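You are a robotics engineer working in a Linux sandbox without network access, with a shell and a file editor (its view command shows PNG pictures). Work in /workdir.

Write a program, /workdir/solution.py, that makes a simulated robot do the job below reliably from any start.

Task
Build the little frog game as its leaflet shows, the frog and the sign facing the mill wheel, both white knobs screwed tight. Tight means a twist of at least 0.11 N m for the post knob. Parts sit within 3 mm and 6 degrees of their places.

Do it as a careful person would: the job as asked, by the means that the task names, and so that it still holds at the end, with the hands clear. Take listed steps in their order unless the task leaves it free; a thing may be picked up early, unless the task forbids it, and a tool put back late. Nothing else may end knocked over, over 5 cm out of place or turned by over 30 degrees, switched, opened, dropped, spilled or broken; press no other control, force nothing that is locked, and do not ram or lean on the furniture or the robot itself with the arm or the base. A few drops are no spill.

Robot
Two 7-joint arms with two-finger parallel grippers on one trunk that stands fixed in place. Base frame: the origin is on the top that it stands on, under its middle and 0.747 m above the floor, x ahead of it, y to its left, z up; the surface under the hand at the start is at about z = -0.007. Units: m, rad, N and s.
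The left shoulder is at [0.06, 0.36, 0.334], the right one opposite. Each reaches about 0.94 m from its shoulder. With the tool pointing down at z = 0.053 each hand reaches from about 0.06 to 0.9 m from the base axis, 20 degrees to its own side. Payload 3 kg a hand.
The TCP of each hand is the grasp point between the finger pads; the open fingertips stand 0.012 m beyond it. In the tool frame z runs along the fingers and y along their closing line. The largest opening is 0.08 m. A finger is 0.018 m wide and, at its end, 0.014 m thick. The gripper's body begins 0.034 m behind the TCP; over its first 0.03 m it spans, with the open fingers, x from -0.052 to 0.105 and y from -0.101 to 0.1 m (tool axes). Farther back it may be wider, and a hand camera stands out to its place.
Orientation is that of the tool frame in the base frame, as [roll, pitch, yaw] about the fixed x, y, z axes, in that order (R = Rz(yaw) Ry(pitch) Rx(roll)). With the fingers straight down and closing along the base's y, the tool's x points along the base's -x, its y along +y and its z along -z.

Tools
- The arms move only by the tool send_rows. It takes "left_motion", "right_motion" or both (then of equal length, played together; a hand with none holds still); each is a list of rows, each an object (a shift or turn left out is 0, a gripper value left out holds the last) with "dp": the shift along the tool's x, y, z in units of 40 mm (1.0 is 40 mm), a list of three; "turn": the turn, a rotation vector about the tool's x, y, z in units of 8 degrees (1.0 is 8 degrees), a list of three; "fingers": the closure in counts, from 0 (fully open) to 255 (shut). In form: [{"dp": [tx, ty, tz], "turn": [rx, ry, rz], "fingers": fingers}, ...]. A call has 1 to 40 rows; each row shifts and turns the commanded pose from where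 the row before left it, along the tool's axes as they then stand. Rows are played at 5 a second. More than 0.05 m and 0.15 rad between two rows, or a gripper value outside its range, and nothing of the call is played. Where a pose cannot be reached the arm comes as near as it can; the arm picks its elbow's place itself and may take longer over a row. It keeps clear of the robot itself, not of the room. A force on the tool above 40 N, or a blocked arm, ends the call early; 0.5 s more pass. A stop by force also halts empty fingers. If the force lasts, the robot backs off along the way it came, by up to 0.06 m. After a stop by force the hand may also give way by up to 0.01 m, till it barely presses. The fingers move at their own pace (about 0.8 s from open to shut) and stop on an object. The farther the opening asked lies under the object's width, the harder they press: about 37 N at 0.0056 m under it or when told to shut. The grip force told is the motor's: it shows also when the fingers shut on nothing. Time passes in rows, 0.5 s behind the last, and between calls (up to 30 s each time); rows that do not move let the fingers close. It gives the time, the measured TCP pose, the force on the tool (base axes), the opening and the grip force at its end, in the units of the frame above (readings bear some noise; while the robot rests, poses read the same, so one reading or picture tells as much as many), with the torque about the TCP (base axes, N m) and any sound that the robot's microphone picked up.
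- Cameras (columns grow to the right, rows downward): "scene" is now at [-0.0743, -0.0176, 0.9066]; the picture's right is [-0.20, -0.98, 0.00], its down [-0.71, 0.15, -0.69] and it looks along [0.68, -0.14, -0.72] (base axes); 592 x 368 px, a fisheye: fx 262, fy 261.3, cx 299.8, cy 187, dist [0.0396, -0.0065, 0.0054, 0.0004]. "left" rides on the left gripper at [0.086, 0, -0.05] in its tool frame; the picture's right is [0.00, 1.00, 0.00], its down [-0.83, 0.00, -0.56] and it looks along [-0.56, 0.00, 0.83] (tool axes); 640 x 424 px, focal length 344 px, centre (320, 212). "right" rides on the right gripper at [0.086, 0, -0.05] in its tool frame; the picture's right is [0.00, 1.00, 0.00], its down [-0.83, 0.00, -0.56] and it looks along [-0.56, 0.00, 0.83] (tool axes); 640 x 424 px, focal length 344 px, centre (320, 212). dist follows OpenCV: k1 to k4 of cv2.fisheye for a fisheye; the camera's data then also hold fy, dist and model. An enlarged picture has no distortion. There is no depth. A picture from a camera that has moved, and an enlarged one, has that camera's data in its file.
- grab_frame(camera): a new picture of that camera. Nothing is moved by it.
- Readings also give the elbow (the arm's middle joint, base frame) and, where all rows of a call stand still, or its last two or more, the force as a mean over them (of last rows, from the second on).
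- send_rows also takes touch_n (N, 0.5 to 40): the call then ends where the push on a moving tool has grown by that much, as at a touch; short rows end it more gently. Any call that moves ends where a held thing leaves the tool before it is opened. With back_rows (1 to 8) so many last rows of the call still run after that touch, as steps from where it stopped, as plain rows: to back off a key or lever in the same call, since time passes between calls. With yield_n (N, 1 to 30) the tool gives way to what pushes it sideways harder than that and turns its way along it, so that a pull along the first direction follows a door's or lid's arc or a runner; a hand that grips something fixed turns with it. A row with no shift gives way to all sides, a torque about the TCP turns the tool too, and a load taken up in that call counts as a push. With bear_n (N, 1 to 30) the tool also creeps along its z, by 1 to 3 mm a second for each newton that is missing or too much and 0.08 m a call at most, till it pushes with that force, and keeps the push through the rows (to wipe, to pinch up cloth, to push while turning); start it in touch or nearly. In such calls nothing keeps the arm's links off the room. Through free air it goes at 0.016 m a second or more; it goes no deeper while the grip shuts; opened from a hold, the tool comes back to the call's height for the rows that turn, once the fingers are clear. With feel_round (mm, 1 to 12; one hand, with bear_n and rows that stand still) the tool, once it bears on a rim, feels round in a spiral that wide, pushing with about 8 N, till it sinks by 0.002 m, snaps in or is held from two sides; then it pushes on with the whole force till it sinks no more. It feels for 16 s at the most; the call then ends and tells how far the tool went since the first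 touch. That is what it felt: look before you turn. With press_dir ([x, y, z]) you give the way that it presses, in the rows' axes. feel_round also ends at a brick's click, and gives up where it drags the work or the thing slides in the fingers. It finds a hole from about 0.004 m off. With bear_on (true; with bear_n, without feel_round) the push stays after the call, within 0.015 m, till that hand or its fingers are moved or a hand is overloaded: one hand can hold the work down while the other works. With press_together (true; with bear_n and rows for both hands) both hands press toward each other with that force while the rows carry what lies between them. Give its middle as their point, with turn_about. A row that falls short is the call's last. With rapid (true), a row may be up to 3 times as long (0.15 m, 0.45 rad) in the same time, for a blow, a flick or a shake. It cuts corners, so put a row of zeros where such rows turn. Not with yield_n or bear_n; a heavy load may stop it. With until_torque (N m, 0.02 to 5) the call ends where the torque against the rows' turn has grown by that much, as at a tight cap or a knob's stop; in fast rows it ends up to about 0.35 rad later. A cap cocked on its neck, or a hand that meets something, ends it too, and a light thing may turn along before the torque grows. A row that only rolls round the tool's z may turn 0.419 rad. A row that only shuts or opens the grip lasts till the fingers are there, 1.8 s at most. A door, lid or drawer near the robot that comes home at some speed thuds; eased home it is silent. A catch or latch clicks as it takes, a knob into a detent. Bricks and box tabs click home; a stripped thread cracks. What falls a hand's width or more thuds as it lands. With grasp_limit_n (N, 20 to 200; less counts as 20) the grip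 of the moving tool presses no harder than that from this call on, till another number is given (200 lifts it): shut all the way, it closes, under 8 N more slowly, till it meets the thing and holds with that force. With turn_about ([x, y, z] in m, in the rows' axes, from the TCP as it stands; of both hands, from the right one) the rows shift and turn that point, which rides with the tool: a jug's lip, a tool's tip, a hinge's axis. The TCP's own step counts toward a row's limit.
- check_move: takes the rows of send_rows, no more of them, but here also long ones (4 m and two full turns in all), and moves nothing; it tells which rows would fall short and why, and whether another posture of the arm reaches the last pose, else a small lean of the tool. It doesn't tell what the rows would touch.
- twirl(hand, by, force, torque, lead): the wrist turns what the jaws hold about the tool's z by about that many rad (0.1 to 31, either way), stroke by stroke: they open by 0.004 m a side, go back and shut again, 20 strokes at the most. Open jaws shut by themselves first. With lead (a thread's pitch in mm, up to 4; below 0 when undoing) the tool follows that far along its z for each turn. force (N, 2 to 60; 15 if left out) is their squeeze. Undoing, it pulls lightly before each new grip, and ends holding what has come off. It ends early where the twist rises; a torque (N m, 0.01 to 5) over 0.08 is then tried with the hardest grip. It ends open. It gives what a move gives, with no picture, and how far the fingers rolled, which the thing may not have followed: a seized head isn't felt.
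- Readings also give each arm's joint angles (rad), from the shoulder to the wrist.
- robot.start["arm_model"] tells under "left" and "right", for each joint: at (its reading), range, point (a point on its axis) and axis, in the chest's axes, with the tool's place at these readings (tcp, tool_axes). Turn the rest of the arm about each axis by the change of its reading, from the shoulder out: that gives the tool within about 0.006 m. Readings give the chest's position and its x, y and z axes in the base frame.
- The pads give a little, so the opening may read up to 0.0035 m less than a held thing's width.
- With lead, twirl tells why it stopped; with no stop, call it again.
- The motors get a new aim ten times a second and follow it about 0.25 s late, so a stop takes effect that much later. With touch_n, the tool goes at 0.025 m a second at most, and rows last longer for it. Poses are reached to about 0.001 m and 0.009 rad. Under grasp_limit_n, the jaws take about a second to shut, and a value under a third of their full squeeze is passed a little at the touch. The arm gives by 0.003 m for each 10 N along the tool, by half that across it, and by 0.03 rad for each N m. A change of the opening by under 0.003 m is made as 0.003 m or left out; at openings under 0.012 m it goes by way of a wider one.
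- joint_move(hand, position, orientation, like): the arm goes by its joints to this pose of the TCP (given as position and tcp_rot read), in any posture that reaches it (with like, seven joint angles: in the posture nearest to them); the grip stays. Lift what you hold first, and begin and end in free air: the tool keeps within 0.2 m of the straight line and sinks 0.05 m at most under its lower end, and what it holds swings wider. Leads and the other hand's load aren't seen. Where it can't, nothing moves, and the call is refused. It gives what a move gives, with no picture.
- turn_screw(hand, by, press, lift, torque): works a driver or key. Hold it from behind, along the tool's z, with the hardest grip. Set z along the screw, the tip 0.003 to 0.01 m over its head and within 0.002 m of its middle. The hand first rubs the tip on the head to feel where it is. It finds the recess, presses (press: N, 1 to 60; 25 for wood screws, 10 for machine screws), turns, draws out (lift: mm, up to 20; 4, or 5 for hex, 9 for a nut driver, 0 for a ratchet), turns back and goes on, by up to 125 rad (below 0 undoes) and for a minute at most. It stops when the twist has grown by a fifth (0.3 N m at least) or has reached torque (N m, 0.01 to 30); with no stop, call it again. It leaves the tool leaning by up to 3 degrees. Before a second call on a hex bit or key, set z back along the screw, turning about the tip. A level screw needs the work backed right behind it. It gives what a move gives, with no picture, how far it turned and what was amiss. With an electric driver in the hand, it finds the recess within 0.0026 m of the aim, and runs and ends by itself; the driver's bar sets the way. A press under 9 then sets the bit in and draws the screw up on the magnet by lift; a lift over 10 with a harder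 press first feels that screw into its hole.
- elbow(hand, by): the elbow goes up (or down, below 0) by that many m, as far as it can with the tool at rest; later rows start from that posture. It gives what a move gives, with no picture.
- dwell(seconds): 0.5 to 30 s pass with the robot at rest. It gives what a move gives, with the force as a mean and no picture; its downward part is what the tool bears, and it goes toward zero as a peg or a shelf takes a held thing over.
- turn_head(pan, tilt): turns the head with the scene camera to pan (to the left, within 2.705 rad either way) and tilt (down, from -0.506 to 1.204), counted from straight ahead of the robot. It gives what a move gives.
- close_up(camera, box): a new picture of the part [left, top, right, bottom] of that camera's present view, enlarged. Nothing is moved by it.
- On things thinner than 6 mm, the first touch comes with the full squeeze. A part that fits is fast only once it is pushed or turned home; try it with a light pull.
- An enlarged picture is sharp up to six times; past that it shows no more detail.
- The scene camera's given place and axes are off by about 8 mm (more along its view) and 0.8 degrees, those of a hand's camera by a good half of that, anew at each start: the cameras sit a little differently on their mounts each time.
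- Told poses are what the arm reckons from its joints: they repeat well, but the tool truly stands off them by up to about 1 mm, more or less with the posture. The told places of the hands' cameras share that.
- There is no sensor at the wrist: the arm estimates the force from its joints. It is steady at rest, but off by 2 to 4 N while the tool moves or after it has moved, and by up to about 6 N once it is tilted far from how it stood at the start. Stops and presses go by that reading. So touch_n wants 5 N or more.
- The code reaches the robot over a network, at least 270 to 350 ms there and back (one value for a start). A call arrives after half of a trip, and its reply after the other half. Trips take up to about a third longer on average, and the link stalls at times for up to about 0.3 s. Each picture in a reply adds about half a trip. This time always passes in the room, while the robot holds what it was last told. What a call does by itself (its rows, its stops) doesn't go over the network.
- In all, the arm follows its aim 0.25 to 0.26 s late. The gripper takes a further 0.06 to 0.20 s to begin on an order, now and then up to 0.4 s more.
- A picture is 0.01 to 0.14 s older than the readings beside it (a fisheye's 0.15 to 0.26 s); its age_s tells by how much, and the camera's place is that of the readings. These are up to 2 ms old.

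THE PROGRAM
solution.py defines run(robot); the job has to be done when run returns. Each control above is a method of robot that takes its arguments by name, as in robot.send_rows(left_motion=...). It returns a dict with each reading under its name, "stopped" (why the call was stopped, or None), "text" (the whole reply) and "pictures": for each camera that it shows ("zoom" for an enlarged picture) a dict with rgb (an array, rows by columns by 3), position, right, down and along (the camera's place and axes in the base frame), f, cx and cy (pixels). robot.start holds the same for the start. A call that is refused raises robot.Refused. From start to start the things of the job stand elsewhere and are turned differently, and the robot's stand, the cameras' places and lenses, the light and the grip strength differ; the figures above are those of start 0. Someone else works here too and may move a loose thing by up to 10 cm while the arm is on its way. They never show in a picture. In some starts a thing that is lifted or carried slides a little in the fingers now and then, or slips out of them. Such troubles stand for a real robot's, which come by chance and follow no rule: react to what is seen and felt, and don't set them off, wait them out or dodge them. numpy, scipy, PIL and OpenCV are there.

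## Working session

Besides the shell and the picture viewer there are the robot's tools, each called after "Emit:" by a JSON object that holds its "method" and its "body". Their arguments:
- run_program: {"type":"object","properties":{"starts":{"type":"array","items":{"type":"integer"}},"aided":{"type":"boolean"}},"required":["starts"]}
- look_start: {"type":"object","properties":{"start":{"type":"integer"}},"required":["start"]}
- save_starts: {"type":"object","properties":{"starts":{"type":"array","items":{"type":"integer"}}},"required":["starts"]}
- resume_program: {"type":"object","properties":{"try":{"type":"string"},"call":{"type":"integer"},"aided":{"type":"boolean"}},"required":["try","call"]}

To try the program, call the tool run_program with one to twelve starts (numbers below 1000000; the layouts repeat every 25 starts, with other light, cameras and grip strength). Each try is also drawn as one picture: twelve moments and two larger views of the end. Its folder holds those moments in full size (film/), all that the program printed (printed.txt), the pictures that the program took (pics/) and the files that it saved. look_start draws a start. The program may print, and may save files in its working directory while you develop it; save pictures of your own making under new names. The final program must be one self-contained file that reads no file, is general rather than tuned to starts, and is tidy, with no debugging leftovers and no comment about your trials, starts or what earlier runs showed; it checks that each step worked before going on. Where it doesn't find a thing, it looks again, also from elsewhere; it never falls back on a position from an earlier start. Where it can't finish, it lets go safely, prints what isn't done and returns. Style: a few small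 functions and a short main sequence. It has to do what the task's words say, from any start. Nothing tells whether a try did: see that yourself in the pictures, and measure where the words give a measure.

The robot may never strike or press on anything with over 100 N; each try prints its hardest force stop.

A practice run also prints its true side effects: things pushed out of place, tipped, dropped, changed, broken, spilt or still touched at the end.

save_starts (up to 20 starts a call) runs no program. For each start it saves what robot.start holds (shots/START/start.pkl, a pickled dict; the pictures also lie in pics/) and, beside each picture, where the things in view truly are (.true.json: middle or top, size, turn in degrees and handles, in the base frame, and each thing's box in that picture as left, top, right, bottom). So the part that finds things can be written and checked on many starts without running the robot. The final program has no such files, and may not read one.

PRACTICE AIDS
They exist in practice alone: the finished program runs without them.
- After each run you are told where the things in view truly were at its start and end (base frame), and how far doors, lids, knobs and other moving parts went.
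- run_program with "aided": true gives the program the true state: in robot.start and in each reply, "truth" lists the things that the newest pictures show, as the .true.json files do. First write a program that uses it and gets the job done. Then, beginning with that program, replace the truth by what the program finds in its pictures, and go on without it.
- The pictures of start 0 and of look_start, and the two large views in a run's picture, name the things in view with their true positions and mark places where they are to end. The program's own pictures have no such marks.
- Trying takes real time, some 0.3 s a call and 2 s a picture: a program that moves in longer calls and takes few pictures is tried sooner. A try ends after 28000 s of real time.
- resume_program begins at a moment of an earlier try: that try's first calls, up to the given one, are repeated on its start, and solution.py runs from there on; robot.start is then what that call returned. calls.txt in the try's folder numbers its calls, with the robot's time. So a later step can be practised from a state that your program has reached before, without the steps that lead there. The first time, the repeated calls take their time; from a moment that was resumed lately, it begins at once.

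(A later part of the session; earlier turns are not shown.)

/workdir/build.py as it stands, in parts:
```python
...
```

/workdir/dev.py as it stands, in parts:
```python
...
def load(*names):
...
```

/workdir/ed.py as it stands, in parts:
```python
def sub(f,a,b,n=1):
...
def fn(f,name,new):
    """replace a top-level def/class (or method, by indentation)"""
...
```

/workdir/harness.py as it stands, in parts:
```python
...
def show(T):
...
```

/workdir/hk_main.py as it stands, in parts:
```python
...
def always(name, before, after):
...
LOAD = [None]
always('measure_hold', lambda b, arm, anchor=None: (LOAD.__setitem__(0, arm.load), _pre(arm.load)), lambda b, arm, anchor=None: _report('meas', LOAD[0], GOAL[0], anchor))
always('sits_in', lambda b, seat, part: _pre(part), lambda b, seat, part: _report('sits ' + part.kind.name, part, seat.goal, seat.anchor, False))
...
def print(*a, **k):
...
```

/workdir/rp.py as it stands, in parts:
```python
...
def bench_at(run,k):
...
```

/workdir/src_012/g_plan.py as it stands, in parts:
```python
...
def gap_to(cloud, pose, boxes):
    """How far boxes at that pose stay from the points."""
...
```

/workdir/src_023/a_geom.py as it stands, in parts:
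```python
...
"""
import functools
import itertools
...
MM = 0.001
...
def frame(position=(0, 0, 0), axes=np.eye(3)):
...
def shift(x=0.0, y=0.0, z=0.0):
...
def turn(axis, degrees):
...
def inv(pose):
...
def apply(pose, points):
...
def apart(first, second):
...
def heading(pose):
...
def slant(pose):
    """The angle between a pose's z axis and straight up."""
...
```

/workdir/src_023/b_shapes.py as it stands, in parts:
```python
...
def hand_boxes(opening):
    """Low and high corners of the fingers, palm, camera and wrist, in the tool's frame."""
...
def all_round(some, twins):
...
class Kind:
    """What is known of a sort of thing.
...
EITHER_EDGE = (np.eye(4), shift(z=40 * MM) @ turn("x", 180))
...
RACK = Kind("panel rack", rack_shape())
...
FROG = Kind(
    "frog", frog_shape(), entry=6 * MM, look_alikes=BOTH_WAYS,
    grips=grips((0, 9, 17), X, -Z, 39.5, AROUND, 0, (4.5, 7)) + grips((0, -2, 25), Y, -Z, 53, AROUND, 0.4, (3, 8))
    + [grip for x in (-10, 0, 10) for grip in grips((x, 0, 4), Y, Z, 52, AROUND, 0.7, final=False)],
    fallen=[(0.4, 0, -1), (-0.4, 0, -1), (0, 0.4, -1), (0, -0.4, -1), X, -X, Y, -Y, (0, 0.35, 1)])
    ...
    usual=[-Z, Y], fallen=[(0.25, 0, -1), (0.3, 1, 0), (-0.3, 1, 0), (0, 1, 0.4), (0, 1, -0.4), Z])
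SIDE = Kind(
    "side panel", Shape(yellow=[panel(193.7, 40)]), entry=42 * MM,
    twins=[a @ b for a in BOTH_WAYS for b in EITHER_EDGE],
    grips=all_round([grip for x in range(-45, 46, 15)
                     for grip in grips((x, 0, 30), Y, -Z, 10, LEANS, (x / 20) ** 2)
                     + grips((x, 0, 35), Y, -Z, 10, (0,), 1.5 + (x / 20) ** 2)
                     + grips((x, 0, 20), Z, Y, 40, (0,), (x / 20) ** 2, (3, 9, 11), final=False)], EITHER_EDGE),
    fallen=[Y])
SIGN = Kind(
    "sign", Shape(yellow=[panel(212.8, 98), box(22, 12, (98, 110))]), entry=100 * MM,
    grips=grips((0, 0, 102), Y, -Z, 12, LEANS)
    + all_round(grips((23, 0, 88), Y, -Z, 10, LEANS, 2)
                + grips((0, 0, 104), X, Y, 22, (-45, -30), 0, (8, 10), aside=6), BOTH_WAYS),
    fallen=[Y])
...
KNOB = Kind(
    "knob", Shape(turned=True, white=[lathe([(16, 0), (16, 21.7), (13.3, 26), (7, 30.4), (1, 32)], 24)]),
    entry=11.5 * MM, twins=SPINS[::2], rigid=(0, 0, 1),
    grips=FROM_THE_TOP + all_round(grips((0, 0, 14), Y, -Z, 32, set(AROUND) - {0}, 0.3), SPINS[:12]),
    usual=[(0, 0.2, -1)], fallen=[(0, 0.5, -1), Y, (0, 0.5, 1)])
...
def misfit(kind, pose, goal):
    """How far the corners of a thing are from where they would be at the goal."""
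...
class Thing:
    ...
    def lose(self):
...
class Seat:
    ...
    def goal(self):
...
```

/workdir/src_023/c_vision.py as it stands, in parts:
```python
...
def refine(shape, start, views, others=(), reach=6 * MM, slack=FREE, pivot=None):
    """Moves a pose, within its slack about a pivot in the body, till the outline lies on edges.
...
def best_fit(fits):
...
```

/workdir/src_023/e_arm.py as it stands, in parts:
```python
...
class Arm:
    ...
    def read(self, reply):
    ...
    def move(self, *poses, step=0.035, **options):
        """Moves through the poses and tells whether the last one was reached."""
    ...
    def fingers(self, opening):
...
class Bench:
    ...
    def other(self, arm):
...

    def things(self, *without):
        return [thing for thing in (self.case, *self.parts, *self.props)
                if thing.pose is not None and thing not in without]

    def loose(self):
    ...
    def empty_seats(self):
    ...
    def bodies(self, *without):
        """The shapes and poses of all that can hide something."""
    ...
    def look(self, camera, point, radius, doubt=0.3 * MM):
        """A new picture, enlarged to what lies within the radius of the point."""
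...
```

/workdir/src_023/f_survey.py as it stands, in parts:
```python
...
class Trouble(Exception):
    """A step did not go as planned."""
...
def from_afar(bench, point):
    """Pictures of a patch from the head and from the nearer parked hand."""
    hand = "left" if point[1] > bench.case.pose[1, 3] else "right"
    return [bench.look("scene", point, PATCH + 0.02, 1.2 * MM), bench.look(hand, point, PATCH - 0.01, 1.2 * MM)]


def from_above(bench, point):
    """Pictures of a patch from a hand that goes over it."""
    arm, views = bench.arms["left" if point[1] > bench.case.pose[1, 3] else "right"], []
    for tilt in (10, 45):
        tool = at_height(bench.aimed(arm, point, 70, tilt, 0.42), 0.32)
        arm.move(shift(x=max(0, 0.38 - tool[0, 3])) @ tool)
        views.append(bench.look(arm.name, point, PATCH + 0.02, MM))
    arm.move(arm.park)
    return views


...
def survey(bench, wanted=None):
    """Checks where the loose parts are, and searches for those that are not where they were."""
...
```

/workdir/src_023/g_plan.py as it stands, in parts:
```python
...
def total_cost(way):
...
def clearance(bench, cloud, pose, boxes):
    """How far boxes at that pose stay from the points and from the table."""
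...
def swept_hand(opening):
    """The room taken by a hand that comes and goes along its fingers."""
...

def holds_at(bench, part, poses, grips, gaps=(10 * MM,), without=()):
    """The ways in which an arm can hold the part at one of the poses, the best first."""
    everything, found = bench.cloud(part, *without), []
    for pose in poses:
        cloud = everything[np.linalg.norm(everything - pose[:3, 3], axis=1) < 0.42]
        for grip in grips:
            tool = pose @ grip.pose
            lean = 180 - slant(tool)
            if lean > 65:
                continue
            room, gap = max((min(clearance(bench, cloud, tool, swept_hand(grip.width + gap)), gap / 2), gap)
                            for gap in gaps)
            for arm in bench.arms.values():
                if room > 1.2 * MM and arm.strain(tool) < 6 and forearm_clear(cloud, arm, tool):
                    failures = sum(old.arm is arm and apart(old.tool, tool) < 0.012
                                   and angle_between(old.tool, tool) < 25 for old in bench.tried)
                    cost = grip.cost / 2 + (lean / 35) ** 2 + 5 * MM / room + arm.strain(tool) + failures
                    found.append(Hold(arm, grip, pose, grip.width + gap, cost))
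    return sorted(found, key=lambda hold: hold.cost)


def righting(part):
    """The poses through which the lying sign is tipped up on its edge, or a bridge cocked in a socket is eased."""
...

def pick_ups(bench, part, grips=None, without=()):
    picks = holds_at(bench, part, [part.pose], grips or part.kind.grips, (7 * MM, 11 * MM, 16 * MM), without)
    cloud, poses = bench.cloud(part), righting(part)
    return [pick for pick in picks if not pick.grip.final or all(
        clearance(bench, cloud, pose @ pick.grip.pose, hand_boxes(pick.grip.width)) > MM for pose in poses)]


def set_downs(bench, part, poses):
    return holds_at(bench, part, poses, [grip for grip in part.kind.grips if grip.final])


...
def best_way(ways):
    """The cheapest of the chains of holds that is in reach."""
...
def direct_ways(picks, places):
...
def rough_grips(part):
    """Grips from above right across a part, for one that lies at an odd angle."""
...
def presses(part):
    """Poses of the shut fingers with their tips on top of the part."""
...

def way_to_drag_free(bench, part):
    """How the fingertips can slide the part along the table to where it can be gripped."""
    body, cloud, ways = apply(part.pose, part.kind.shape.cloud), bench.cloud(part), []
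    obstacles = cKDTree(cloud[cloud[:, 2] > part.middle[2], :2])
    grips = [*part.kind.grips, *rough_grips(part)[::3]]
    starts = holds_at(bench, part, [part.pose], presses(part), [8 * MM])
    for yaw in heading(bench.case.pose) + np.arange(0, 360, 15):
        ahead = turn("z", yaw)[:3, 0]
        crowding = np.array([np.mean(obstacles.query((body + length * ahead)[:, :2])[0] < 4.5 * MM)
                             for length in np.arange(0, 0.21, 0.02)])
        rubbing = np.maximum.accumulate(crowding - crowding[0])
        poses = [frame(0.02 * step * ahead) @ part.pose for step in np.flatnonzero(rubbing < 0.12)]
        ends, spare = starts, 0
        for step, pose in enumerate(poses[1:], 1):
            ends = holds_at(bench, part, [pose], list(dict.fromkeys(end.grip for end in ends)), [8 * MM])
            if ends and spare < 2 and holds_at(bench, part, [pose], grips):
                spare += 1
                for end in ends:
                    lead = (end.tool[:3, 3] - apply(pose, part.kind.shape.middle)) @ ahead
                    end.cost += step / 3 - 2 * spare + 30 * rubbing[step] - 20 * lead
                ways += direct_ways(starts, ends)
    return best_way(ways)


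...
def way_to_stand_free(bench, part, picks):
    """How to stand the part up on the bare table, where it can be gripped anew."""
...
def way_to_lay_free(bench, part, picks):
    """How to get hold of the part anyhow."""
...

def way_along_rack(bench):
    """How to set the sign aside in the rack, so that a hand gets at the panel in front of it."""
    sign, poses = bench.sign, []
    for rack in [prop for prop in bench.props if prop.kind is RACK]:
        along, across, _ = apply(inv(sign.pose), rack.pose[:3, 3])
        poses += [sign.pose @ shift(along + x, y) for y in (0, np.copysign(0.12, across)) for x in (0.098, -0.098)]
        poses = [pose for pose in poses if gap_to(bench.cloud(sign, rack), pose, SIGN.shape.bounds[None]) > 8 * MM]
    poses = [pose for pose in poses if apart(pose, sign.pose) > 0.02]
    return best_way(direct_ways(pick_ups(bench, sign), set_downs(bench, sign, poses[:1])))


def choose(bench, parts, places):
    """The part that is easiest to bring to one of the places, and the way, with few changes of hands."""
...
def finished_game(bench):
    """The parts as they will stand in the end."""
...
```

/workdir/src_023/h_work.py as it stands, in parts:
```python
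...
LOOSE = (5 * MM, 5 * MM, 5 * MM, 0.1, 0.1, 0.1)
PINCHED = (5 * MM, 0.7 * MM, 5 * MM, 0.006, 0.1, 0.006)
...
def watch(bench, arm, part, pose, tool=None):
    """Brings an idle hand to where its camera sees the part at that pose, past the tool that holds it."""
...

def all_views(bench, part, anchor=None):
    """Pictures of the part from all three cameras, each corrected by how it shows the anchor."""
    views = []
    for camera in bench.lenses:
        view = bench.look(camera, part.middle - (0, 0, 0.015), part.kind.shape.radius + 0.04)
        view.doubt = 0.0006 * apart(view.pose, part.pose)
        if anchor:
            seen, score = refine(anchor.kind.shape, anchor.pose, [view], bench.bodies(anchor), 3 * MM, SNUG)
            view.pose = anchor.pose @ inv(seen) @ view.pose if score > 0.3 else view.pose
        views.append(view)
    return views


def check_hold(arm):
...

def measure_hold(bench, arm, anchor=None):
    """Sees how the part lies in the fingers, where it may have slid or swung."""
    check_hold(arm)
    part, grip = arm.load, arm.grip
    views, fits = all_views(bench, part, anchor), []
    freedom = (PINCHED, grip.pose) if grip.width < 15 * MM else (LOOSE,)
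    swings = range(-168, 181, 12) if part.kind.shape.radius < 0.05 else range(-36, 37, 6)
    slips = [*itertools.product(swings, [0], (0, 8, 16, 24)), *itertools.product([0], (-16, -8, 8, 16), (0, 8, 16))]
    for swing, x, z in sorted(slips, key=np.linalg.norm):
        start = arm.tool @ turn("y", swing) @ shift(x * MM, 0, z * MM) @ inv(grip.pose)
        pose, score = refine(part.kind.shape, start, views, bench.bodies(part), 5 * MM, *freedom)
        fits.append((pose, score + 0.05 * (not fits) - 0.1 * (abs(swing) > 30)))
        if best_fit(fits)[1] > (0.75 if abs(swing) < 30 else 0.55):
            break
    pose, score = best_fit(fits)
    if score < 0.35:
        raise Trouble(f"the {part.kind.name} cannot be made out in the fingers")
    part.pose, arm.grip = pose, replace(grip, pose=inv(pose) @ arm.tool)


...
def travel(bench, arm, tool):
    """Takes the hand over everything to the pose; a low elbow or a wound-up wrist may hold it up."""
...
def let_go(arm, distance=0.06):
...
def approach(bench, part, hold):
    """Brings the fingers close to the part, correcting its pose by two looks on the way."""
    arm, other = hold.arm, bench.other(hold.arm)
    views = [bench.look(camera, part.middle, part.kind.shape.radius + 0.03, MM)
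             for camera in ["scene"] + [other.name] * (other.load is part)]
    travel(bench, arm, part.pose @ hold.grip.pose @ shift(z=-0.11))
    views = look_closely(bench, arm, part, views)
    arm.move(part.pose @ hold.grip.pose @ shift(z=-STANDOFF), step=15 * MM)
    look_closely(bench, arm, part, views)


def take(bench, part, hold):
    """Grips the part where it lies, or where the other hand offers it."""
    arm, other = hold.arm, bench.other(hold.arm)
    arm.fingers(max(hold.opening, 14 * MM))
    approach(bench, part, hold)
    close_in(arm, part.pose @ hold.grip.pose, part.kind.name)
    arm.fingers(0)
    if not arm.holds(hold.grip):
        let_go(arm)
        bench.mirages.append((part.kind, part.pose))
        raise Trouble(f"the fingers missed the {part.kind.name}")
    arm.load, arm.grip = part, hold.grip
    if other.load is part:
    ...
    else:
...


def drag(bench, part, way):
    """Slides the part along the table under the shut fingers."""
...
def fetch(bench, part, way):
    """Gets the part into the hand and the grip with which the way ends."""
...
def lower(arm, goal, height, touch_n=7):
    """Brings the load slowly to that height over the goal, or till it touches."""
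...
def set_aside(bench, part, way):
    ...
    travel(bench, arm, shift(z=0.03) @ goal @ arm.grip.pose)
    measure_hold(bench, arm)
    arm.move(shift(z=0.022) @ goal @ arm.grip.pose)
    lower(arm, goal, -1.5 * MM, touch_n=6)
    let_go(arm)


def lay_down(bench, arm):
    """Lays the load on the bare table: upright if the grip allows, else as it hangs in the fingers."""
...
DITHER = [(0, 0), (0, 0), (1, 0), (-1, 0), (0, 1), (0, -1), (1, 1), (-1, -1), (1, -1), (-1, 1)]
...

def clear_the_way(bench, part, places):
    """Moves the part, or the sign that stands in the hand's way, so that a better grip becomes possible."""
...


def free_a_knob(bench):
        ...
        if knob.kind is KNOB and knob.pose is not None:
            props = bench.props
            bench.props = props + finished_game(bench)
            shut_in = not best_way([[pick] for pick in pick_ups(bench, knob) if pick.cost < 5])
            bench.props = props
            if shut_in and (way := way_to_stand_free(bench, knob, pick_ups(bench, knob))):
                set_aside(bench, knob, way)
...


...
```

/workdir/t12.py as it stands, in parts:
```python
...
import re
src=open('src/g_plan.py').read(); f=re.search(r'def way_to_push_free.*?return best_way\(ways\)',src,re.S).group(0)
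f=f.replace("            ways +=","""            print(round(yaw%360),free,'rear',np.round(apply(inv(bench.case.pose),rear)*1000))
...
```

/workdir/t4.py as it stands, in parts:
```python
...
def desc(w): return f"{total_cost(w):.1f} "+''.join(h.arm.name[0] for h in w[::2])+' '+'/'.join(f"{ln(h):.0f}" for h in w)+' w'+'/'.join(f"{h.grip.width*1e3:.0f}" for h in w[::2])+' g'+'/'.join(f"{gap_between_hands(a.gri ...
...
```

```bash
cd /workdir && cat > e1.py <<'EOF'
from ed import *
fn('src/h_work.py','insert','''
def hover(bench, arm, goal, offset, anchor):
    """Brings the load to that offset from the goal, making up for how it is seen to lie in the fingers."""
    part, pose = arm.load, frame(offset) @ goal
    for _ in range(3):
        arm.move(pose @ arm.grip.pose, step=5 * MM, touch_n=15)
        measure_hold(bench, arm, anchor)
        tool = goal @ arm.grip.pose
        if slant(tool) < 110 or gap_to(bench.cloud(part), tool, hand_boxes(arm.opening)) < -3 * MM:
            raise Trouble(f"the {part.kind.name} has swung too far in the fingers")
        if misfit(part.kind, part.pose, pose) < 7 * MM:
            return
    raise Trouble(f"the {part.kind.name} keeps shifting in the fingers")


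def insert(bench, arm, goal, anchor):
    """Lowers the load into its seat, looks on the way whether it goes in, and lets go."""
    part, entry = arm.load, arm.load.kind.entry
    above = (entry + 0.02) * Z - 0.01 * bench.case.pose[:3, 1] * (part.kind is SIDE)
    travel(bench, arm, frame(above) @ goal @ arm.grip.pose)
    watch(bench, bench.other(arm), part, shift(z=entry) @ goal, shift(z=entry) @ goal @ arm.grip.pose)
    hover(bench, arm, goal, above, anchor)
    for x, y in DITHER:
        mark = anchor.pose @ shift(x * MM, y * MM) @ inv(anchor.pose) @ goal
        hover(bench, arm, mark, (entry + 3 * MM) * Z, anchor)
        lower(arm, mark, entry + 2 * MM, touch_n=15)
        lower(arm, mark, entry - 4.5 * MM)
        measure_hold(bench, arm, anchor)
        if misfit(part.kind, part.pose, shift(z=entry - 6 * MM) @ goal) < 4 * MM:
            if part.kind is not KNOB:
                lower(arm, goal, -2 * MM, touch_n=12)
            let_go(arm)
            return
    raise Trouble(f"the {part.kind.name} does not go in")
''')
sub('src/h_work.py','''    measure_hold(bench, arm)
    arm.move(shift(z=0.022) @ goal @ arm.grip.pose)
''','''    hover(bench, arm, goal, 0.03 * Z)
    lower(arm, goal, 0.022, touch_n=15)
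''')
sub('src/h_work.py','def hover(bench, arm, goal, offset, anchor):','def hover(bench, arm, goal, offset, anchor=None):')
fn('src/h_work.py','measure_hold','''
def measure_hold(bench, arm, anchor):
    """Sees how the part lies in the fingers, where it may have slid or swung."""
    check_hold(arm)
    part, grip, shape = arm.load, arm.grip, arm.load.kind.shape
    views, fits = all_views(bench, part, anchor), []
    freedom = (PINCHED, grip.pose) if grip.width < 15 * MM else (LOOSE,)

    def consider(start, handicap):
        pose, score = refine(shape, start, views, bench.bodies(part), 5 * MM, *freedom)
        fits.append((pose, score - handicap))

    swings = range(-168, 181, 12) if shape.radius < 0.05 else range(-36, 37, 6)
    slips = [*itertools.product(swings, [0], (0, 8, 16, 24)), *itertools.product([0], (-16, -8, 8, 16), (0, 8, 16))]
    for swing, x, z in sorted(slips, key=np.linalg.norm):
        consider(arm.tool @ turn("y", swing) @ shift(x * MM, 0, z * MM) @ inv(grip.pose),
                 0.1 * (abs(swing) > 30) - 0.05 * (not fits))
        pose, score = best_fit(fits)
        if score > (0.75 if abs(swing) < 30 else 0.55):
            break
    if part.kind in (SIDE, SIGN):
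        for along in (-18, -9, 9, 18):
            consider(pose @ shift(along * MM), -0.03)
    pose, score = best_fit(fits)
    if score < 0.35:
        raise Trouble(f"the {part.kind.name} cannot be made out in the fingers")
    part.pose, arm.grip = pose, replace(grip, pose=inv(pose) @ arm.tool)
''')
sub('src/h_work.py','def all_views(bench, part, anchor=None):','def all_views(bench, part, anchor):')
sub('src/h_work.py','''    views = [bench.look(camera, part.middle, part.kind.shape.radius + 0.03, MM)
             for camera in ["scene"] + [other.name] * (other.load is part)]
''','''    witness = other if other.load is part else bench.nearer(part.middle)
    views = [bench.look(camera, part.middle, part.kind.shape.radius + 0.03, MM) for camera in ("scene", witness.name)]
''')
sub('src/e_arm.py','''    def things(self''','''    def nearer(self, point):
        return self.arms["left" if point[1] > self.case.pose[1, 3] else "right"]

    def imagine(self, things):
        """The bench as it would be with these things on it as well."""
        imagined = copy.copy(self)
        imagined.props = self.props + things
        return imagined

    def things(self''')
sub('src/a_geom.py','import functools','import copy\nimport functools')
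sub('src/f_survey.py','''    hand = "left" if point[1] > bench.case.pose[1, 3] else "right"
''','''    hand = bench.nearer(point).name
''')
sub('src/f_survey.py','''bench.arms["left" if point[1] > bench.case.pose[1, 3] else "right"], []''','bench.nearer(point), []')
sub('src/h_work.py','''            props = bench.props
            bench.props = props + finished_game(bench)
            shut_in = not best_way([[pick] for pick in pick_ups(bench, knob) if pick.cost < 5])
            bench.props = props
''','''            picks = pick_ups(bench.imagine(finished_game(bench)), knob)
            shut_in = not best_way([[pick] for pick in picks if pick.cost < 5])
''')
fn('src/g_plan.py','way_along_rack','''
def way_along_rack(bench, panels, places):
    """How to set the sign aside in the rack, so that a hand gets at a panel in front of it."""
    sign, ways = bench.sign, []
    for rack in [prop for prop in bench.props if prop.kind is RACK and sign.pose is not None]:
        along, across, _ = apply(inv(sign.pose), rack.pose[:3, 3])
        for y, x in itertools.product((0, np.copysign(0.12, across)), (0.098, -0.098)):
            pose = sign.pose @ shift(along + x, y)
            if apart(pose, sign.pose) < 0.02 or gap_to(bench.cloud(sign, rack), pose, SIGN.shape.bounds[None]) < 8 * MM:
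                continue
            then = bench.imagine([Thing(SIGN, pose)])
            picks = [pick for panel in panels for pick in pick_ups(then, panel, without=[sign])]
            if freed := best_way(direct_ways(picks, places)):
                ends = [replace(end, cost=end.cost + total_cost(freed)) for end in set_downs(bench, sign, [pose])]
                ways += direct_ways(pick_ups(bench, sign), ends)
    return best_way(ways)
''')
fn('src/h_work.py','clear_the_way','''
def clear_the_way(bench, part, parts, places):
    """Moves the part, or the sign that stands in the hand's way, so that a better grip becomes possible."""
    picks = pick_ups(bench, part)
    if part.kind is SIDE and (way := way_along_rack(bench, parts, places)):
        set_aside(bench, bench.sign, way)
    elif part.kind in (FROG, KNOB) and (way := way_to_stand_free(bench, part, picks)):
        set_aside(bench, part, way)
    elif way := way_to_lay_free(bench, part, picks):
        fetch(bench, part, way)
        lay_down(bench, way[0].arm)
    elif way := way_to_drag_free(bench, part):
        drag(bench, part, way)
    else:
        bench.mirages.append((part.kind, part.pose))
        part.lose()
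        raise Trouble(f"the {part.kind.name} cannot be gripped")
''')
sub('src/h_work.py','            clear_the_way(bench, part, places)','            clear_the_way(bench, part, parts, places)')
sub('src/g_plan.py','''    picks = holds_at(bench, part, [part.pose], grips or part.kind.grips, (7 * MM, 11 * MM, 16 * MM), without)
''','''    gaps = np.array([3, 7, 11, 16] if part.kind is SIDE else [7, 11, 16]) * MM
    picks = holds_at(bench, part, [part.pose], grips or part.kind.grips, gaps, without)
''')
sub('src/h_work.py','arm.fingers(max(hold.opening, 14 * MM))','arm.fingers(max(hold.opening, 13 * MM))')
fn('src/g_plan.py','way_to_drag_free','''
def slideways(bench, part):
    """Directions in which the part can slide, each with the poses that it passes before it meets something."""
    cloud, bounds = bench.cloud(part), part.kind.shape.bounds[None]
    for thing, yaw in itertools.product((bench.case, part), range(0, 360, 30)):
        ahead = turn("z", heading(thing.pose) + yaw)[:3, 0]
        poses = (frame(length * ahead) @ part.pose for length in np.arange(0.005, 0.201, 0.005))
        yield ahead, list(itertools.takewhile(lambda pose: gap_to(cloud, pose, bounds) > -3 * MM, poses))[3::4]


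def way_to_drag_free(bench, part):
    """How the fingertips can slide the part along the table to where it can be gripped."""
    grips, ways = [*part.kind.grips, *rough_grips(part)[::3]], []
    starts = holds_at(bench, part, [part.pose], presses(part), [8 * MM])
    for ahead, poses in slideways(bench, part):
        ends, spare = starts, 0
        for pose in poses:
            ends = holds_at(bench, part, [pose], list(dict.fromkeys(end.grip for end in ends)), [8 * MM])
            if not ends or spare == 2:
                break
            if holds_at(bench, part, [pose], grips):
                spare += 1
                for end in ends:
                    lead = (end.tool[:3, 3] - apply(pose, part.kind.shape.middle)) @ ahead
                    end.cost += 17 * apart(pose, part.pose) - 2 * spare - 20 * lead
                ways += direct_ways(starts, ends)
    return best_way(ways)
''')
sub('hk_main.py',"always('measure_hold', lambda b, arm, anchor=None:","always('measure_hold', lambda b, arm, anchor=None:")
EOF
python e1.py; cat > t14.py <<'EOF'
exec(open('t4.py').read().split("if __name__")[0])
for a in sys.argv[1:]:
    run,k=a.split(':'); r,b=bench_at(run,int(k)); seat=b.empty_seats()[0]
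    if run<'020': b.props.reverse()
    try: survey(b,seat.kind)
    except Done as e: print('done',e)
    parts=[p for p in b.loose() if p.kind is seat.kind and p.pose is not None]; t0=time.time()
    places=set_downs(b,parts[0],[seat.goal@t for t in seat.kind.twins]); part,way=choose(b,parts,places)
    print(a,[show(p.pose) for p in parts],desc(way) if way else 'NO',round(time.time()-t0))
    if not way:
        w=way_along_rack(b,parts,places); print('  rack',w and (desc(w),show(w[1].pose)),round(time.time()-t0))
        if w:
            b.sign.pose=w[1].pose; part,way=choose(b,parts,places); print('  then',way and (desc(way),show(part.pose),show(way[0].grip.pose),way[0].opening))
EOF
(OMP_NUM_THREADS=1 timeout 560 python t14.py 023_start24:4 023_start52:7 023_start56:4 023_start56:5 023_start51:6 > /tmp/o1 2>&1 & OMP_NUM_THREADS=1 timeout 560 python t10.py 016_start26:8 016_start27:10 016_start35:11 > /tmp/o2 2>&1; wait); cat /tmp/o1 /tmp/o2 | cut -c1-330
```

```text
023_start24:4 ['[380.  325.9   2.5] [  0.6  -0.6 -90.9]', '[407.1 319.7   2.6] [  1.1  -0.5 -92.6]'] NO 8
  rack None 16
023_start52:7 ['[366.8 290.9   4.1] [-1.   0.9 87.3]'] NO 5
  rack ('5.3 l 1/1 w12 g s0.2/0.2', '[394.5 409.4   3.5] [  0.3  -0.5 -89.9]') 9
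  then ('3.1 l 14/15 w10 g s0.2/0.2', '[366.8 290.9   4.1] [-1.   0.9 87.3]', '[-15.8   0.   32.9] [180. -15.   0.]', np.float64(0.026000000000000002))
023_start56:4 ['[302.3 257.5   6.4] [-0.5  0.3 94.3]', '[268.4 268.    6.4] [ 0.   0.3 97.6]'] 5.3 r 0/0 w10 g s1.2/0.2 7
023_start56:5 ['[302.3 257.4   6.4] [-0.5  0.3 94.3]'] NO 5
  rack ('5.3 l 0/0 w12 g s0.2/0.5', '[374.7 380.7   6.1] [  0.1  -0.2 -82.5]') 9
  then ('2.9 r 1/0 w10 g s0.1/0.2', '[302.3 257.4   6.4] [-0.5  0.3 94.3]', '[-15.   0.  33.] [180.   0. 180.]', np.float64(0.026000000000000002))
023_start51:6 ['[396.5 246.7   4.8] [-0.9  0.2 90.5]'] NO 5
  rack ('6.9 l 0/0 w12 g s0.0/0.1', '[426.6 342.9   4.4] [  0.2  -0.2 -89.4]') 9
  then ('5.0 l 15/15 w10 g s0.0/0.5', '[396.5 246.7   4.8] [-0.9  0.2 90.5]', '[-30.8   0.   32.9] [180. -15.   0.]', np.float64(0.026000000000000002))
016_start26 8 [318.4 125.7   7.4] [  59.6    1.4 -175.8] 0 lay None 20 push ('0.0 r 0/0 w0 g s0.0/0.0', array([-11.,  17.])) 127
016_start27 10 [309. 223.  13.] [-89.2  -0.1 174.9] 0 lay None 20 push None 52
016_start35 11 [347.8 127.3  -3.8] [ 33.7  -0.1 178.3] 0 lay None 29 push ('-0.0 r 0/0 w0 g s0.0/0.0', array([-120.,    3.])) 67
```

```bash
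cd /workdir && cat > t.py <<'EOF'
exec(open('t4.py').read().split("if __name__")[0])
r,b=bench_at('023_start24',4); survey(b,SIDE)
for part in b.parts[1:3]:
    for g in SIDE.grips:
        tool=part.pose@g.pose
        if slant(tool)>175 and g.pose[0,0]>0:
            B=swept_hand(13*MM)
            print(show(g.pose),[(t.kind.name,i,round(gp*1000,1)) for t in b.things(part,b.sign) for i in range(len(B)) if (gp:=gap_to(apply(t.pose,t.kind.shape.cloud),tool,B[i:i+1]))<0.003])
EOF
OMP_NUM_THREADS=1 python t.py | sed 's/np.float64//g' | cut -c1-170
```

```text
[-45.   0.  33.] [180.   0.   0.] [('side panel', 1, (2.8)), ('side panel', 3, (-0.8))]
[-45.   0.  38.] [180.   0.   0.] [('side panel', 1, (2.8))]
[-30.   0.  33.] [180.   0.   0.] [('side panel', 1, (2.3)), ('side panel', 3, (-0.8))]
[-30.   0.  38.] [180.   0.   0.] [('side panel', 1, (2.3))]
[-15.   0.  33.] [180.   0.   0.] [('side panel', 1, (1.9)), ('side panel', 3, (-0.7))]
[-15.   0.  38.] [180.   0.   0.] [('side panel', 1, (1.9))]
[ 0.  0. 33.] [180.   0.   0.] [('side panel', 1, (1.4)), ('side panel', 3, (-0.7))]
[ 0.  0. 38.] [180.   0.   0.] [('side panel', 1, (1.4))]
[15.  0. 33.] [180.   0.   0.] [('side panel', 1, (1.0)), ('side panel', 3, (-0.7))]
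[15.  0. 38.] [180.   0.   0.] [('side panel', 1, (1.0))]
[30.  0. 33.] [180.   0.   0.] [('side panel', 1, (0.5)), ('side panel', 3, (-0.7))]
[30.  0. 38.] [180.   0.   0.] [('side panel', 1, (0.5))]
[45.  0. 33.] [180.   0.   0.] [('side panel', 1, (0.0)), ('side panel', 3, (-0.7))]
[45.  0. 38.] [180.   0.   0.] [('side panel', 1, (0.0))]
[-45.   0.  33.] [180.   0.   0.] [('side panel', 0, (2.5)), ('side panel', 2, (-1.4))]
[-45.   0.  38.] [180.   0.   0.] [('side panel', 0, (2.5))]
[-30.   0.  33.] [180.   0.   0.] [('side panel', 0, (2.0)), ('side panel', 2, (-1.5))]
[-30.   0.  38.] [180.   0.   0.] [('side panel', 0, (2.0))]
[-15.   0.  33.] [180.   0.   0.] [('side panel', 0, (1.6)), ('side panel', 2, (-1.5))]
[-15.   0.  38.] [180.   0.   0.] [('side panel', 0, (1.6))]
[ 0.  0. 33.] [180.   0.   0.] [('side panel', 0, (1.1)), ('side panel', 2, (-1.5))]
[ 0.  0. 38.] [180.   0.   0.] [('side panel', 0, (1.1))]
[15.  0. 33.] [180.   0.   0.] [('side panel', 0, (0.7)), ('side panel', 2, (-1.5))]
[15.  0. 38.] [180.   0.   0.] [('side panel', 0, (0.7))]
[30.  0. 33.] [180.   0.   0.] [('side panel', 0, (0.3)), ('side panel', 2, (-1.5))]
[30.  0. 38.] [180.   0.   0.] [('side panel', 0, (0.3))]
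[45.  0. 33.] [180.   0.   0.] [('side panel', 0, (-0.2)), ('side panel', 2, (-1.5))]
[45.  0. 38.] [180.   0.   0.] [('side panel', 0, (-0.2))]
```

```bash
cd /workdir && cat > e1.py <<'EOF'
from ed import *
fn('src/g_plan.py','pick_ups','''
def pick_ups(bench, part, grips=None, without=()):
    """The holds on a part where it lies; a finger may brush the neighbour to get in between two panels."""
    picks = holds_at(bench, part, [part.pose], grips or part.kind.grips, (7 * MM, 11 * MM, 16 * MM), without)
    if part.kind is SIDE and not grips:
        picks += holds_at(bench, part, [part.pose], BY_THE_RIM, [3 * MM], without, brush=2.5 * MM)
    cloud, poses = bench.cloud(part), righting(part)
    return [pick for pick in picks if not pick.grip.final or all(
        clearance(bench, cloud, pose @ pick.grip.pose, hand_boxes(pick.grip.width)) > MM for pose in poses)]
''')
sub('src/g_plan.py','gaps=(10 * MM,), without=()):','gaps=(10 * MM,), without=(), brush=0.0):')
sub('src/g_plan.py','''            room, gap = max((min(clearance(bench, cloud, tool, swept_hand(grip.width + gap)), gap / 2), gap)
                            for gap in gaps)''','''            room, gap = max((min(clearance(bench, cloud, tool, swept_hand(grip.width + gap - 2 * brush)), gap / 2), gap)
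                            for gap in gaps)''')
sub('src/b_shapes.py','''SIDE = Kind(''','''BY_THE_RIM = all_round([grip for x in range(-45, 46, 15)
                        for grip in grips((x, 0, 35), Y, -Z, 10, (0, -10, 10), 1.5 + (x / 25) ** 2)], EITHER_EDGE)
SIDE = Kind(''')
sub('src/b_shapes.py','''                     + grips((x, 0, 35), Y, -Z, 10, (0,), 1.5 + (x / 20) ** 2)
                     + grips((x, 0, 20), Z, Y, 40, (0,), (x / 20) ** 2, (3, 9, 11), final=False)], EITHER_EDGE),
''','''                     + grips((x, 0, 20), Z, Y, 40, (0,), (x / 20) ** 2, (3, 9, 11), final=False)], EITHER_EDGE)
    + BY_THE_RIM,
''')
EOF
python e1.py; (OMP_NUM_THREADS=1 timeout 560 python t14.py 023_start24:4 023_start52:7 023_start56:4  > /tmp/o1 2>&1 & OMP_NUM_THREADS=1 timeout 560 python t14.py 023_start56:5 023_start51:6 023_start24:8 > /tmp/o2 2>&1; wait); cat /tmp/o1 /tmp/o2 | cut -c1-230
```

```text
023_start24:4 ['[380.  325.9   2.5] [  0.6  -0.6 -90.9]', '[407.1 319.7   2.6] [  1.1  -0.5 -92.6]'] NO 8
  rack ('9.4 l 1/1 w12 g s0.1/0.1', '[441.6 423.    2. ] [  0.4  -0.4 -90.8]') 17
  then ('7.6 l 1/0 w10 g s0.1/0.1', '[407.1 319.7   2.6] [  1.1  -0.5 -92.6]', '[30.  0. 38.] [180.   0. 180.]', 0.013000000000000001)
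023_start52:7 ['[366.8 290.9   4.1] [-1.   0.9 87.3]'] NO 5
  rack ('5.3 l 1/1 w12 g s0.2/0.2', '[394.5 409.4   3.5] [  0.3  -0.5 -89.9]') 10
  then ('3.1 l 14/15 w10 g s0.2/0.2', '[366.8 290.9   4.1] [-1.   0.9 87.3]', '[-15.8   0.   32.9] [180. -15.   0.]', 0.026000000000000002)
023_start56:4 ['[302.3 257.5   6.4] [-0.5  0.3 94.3]', '[268.4 268.    6.4] [ 0.   0.3 97.6]'] 5.1 r 0/0 w10 g s0.6/0.2 8
023_start56:5 ['[302.3 257.4   6.4] [-0.5  0.3 94.3]'] NO 5
  rack ('5.3 l 0/0 w12 g s0.2/0.5', '[374.7 380.7   6.1] [  0.1  -0.2 -82.5]') 10
  then ('2.9 r 1/0 w10 g s0.1/0.2', '[302.3 257.4   6.4] [-0.5  0.3 94.3]', '[-15.   0.  33.] [180.   0. 180.]', 0.026000000000000002)
023_start51:6 ['[396.5 246.7   4.8] [-0.9  0.2 90.5]'] NO 5
  rack ('6.9 l 0/0 w12 g s0.0/0.1', '[426.6 342.9   4.4] [  0.2  -0.2 -89.4]') 9
  then ('5.0 l 15/15 w10 g s0.0/0.5', '[396.5 246.7   4.8] [-0.9  0.2 90.5]', '[-30.8   0.   32.9] [180. -15.   0.]', 0.026000000000000002)
023_start24:8 ['[378.6 366.9   2.2] [-0.6  0.6 88.2]', '[405.3 317.8   2.3] [  1.   -0.5 -93.4]'] 7.6 l 1/0 w10 g s0.1/0.1 7
```

```bash
cd /workdir && cp -r src src_024 && python build.py hk_main.py; awk 'length>120{print FILENAME": "FNR}' src/*.py
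```

```text
2077 lines
```

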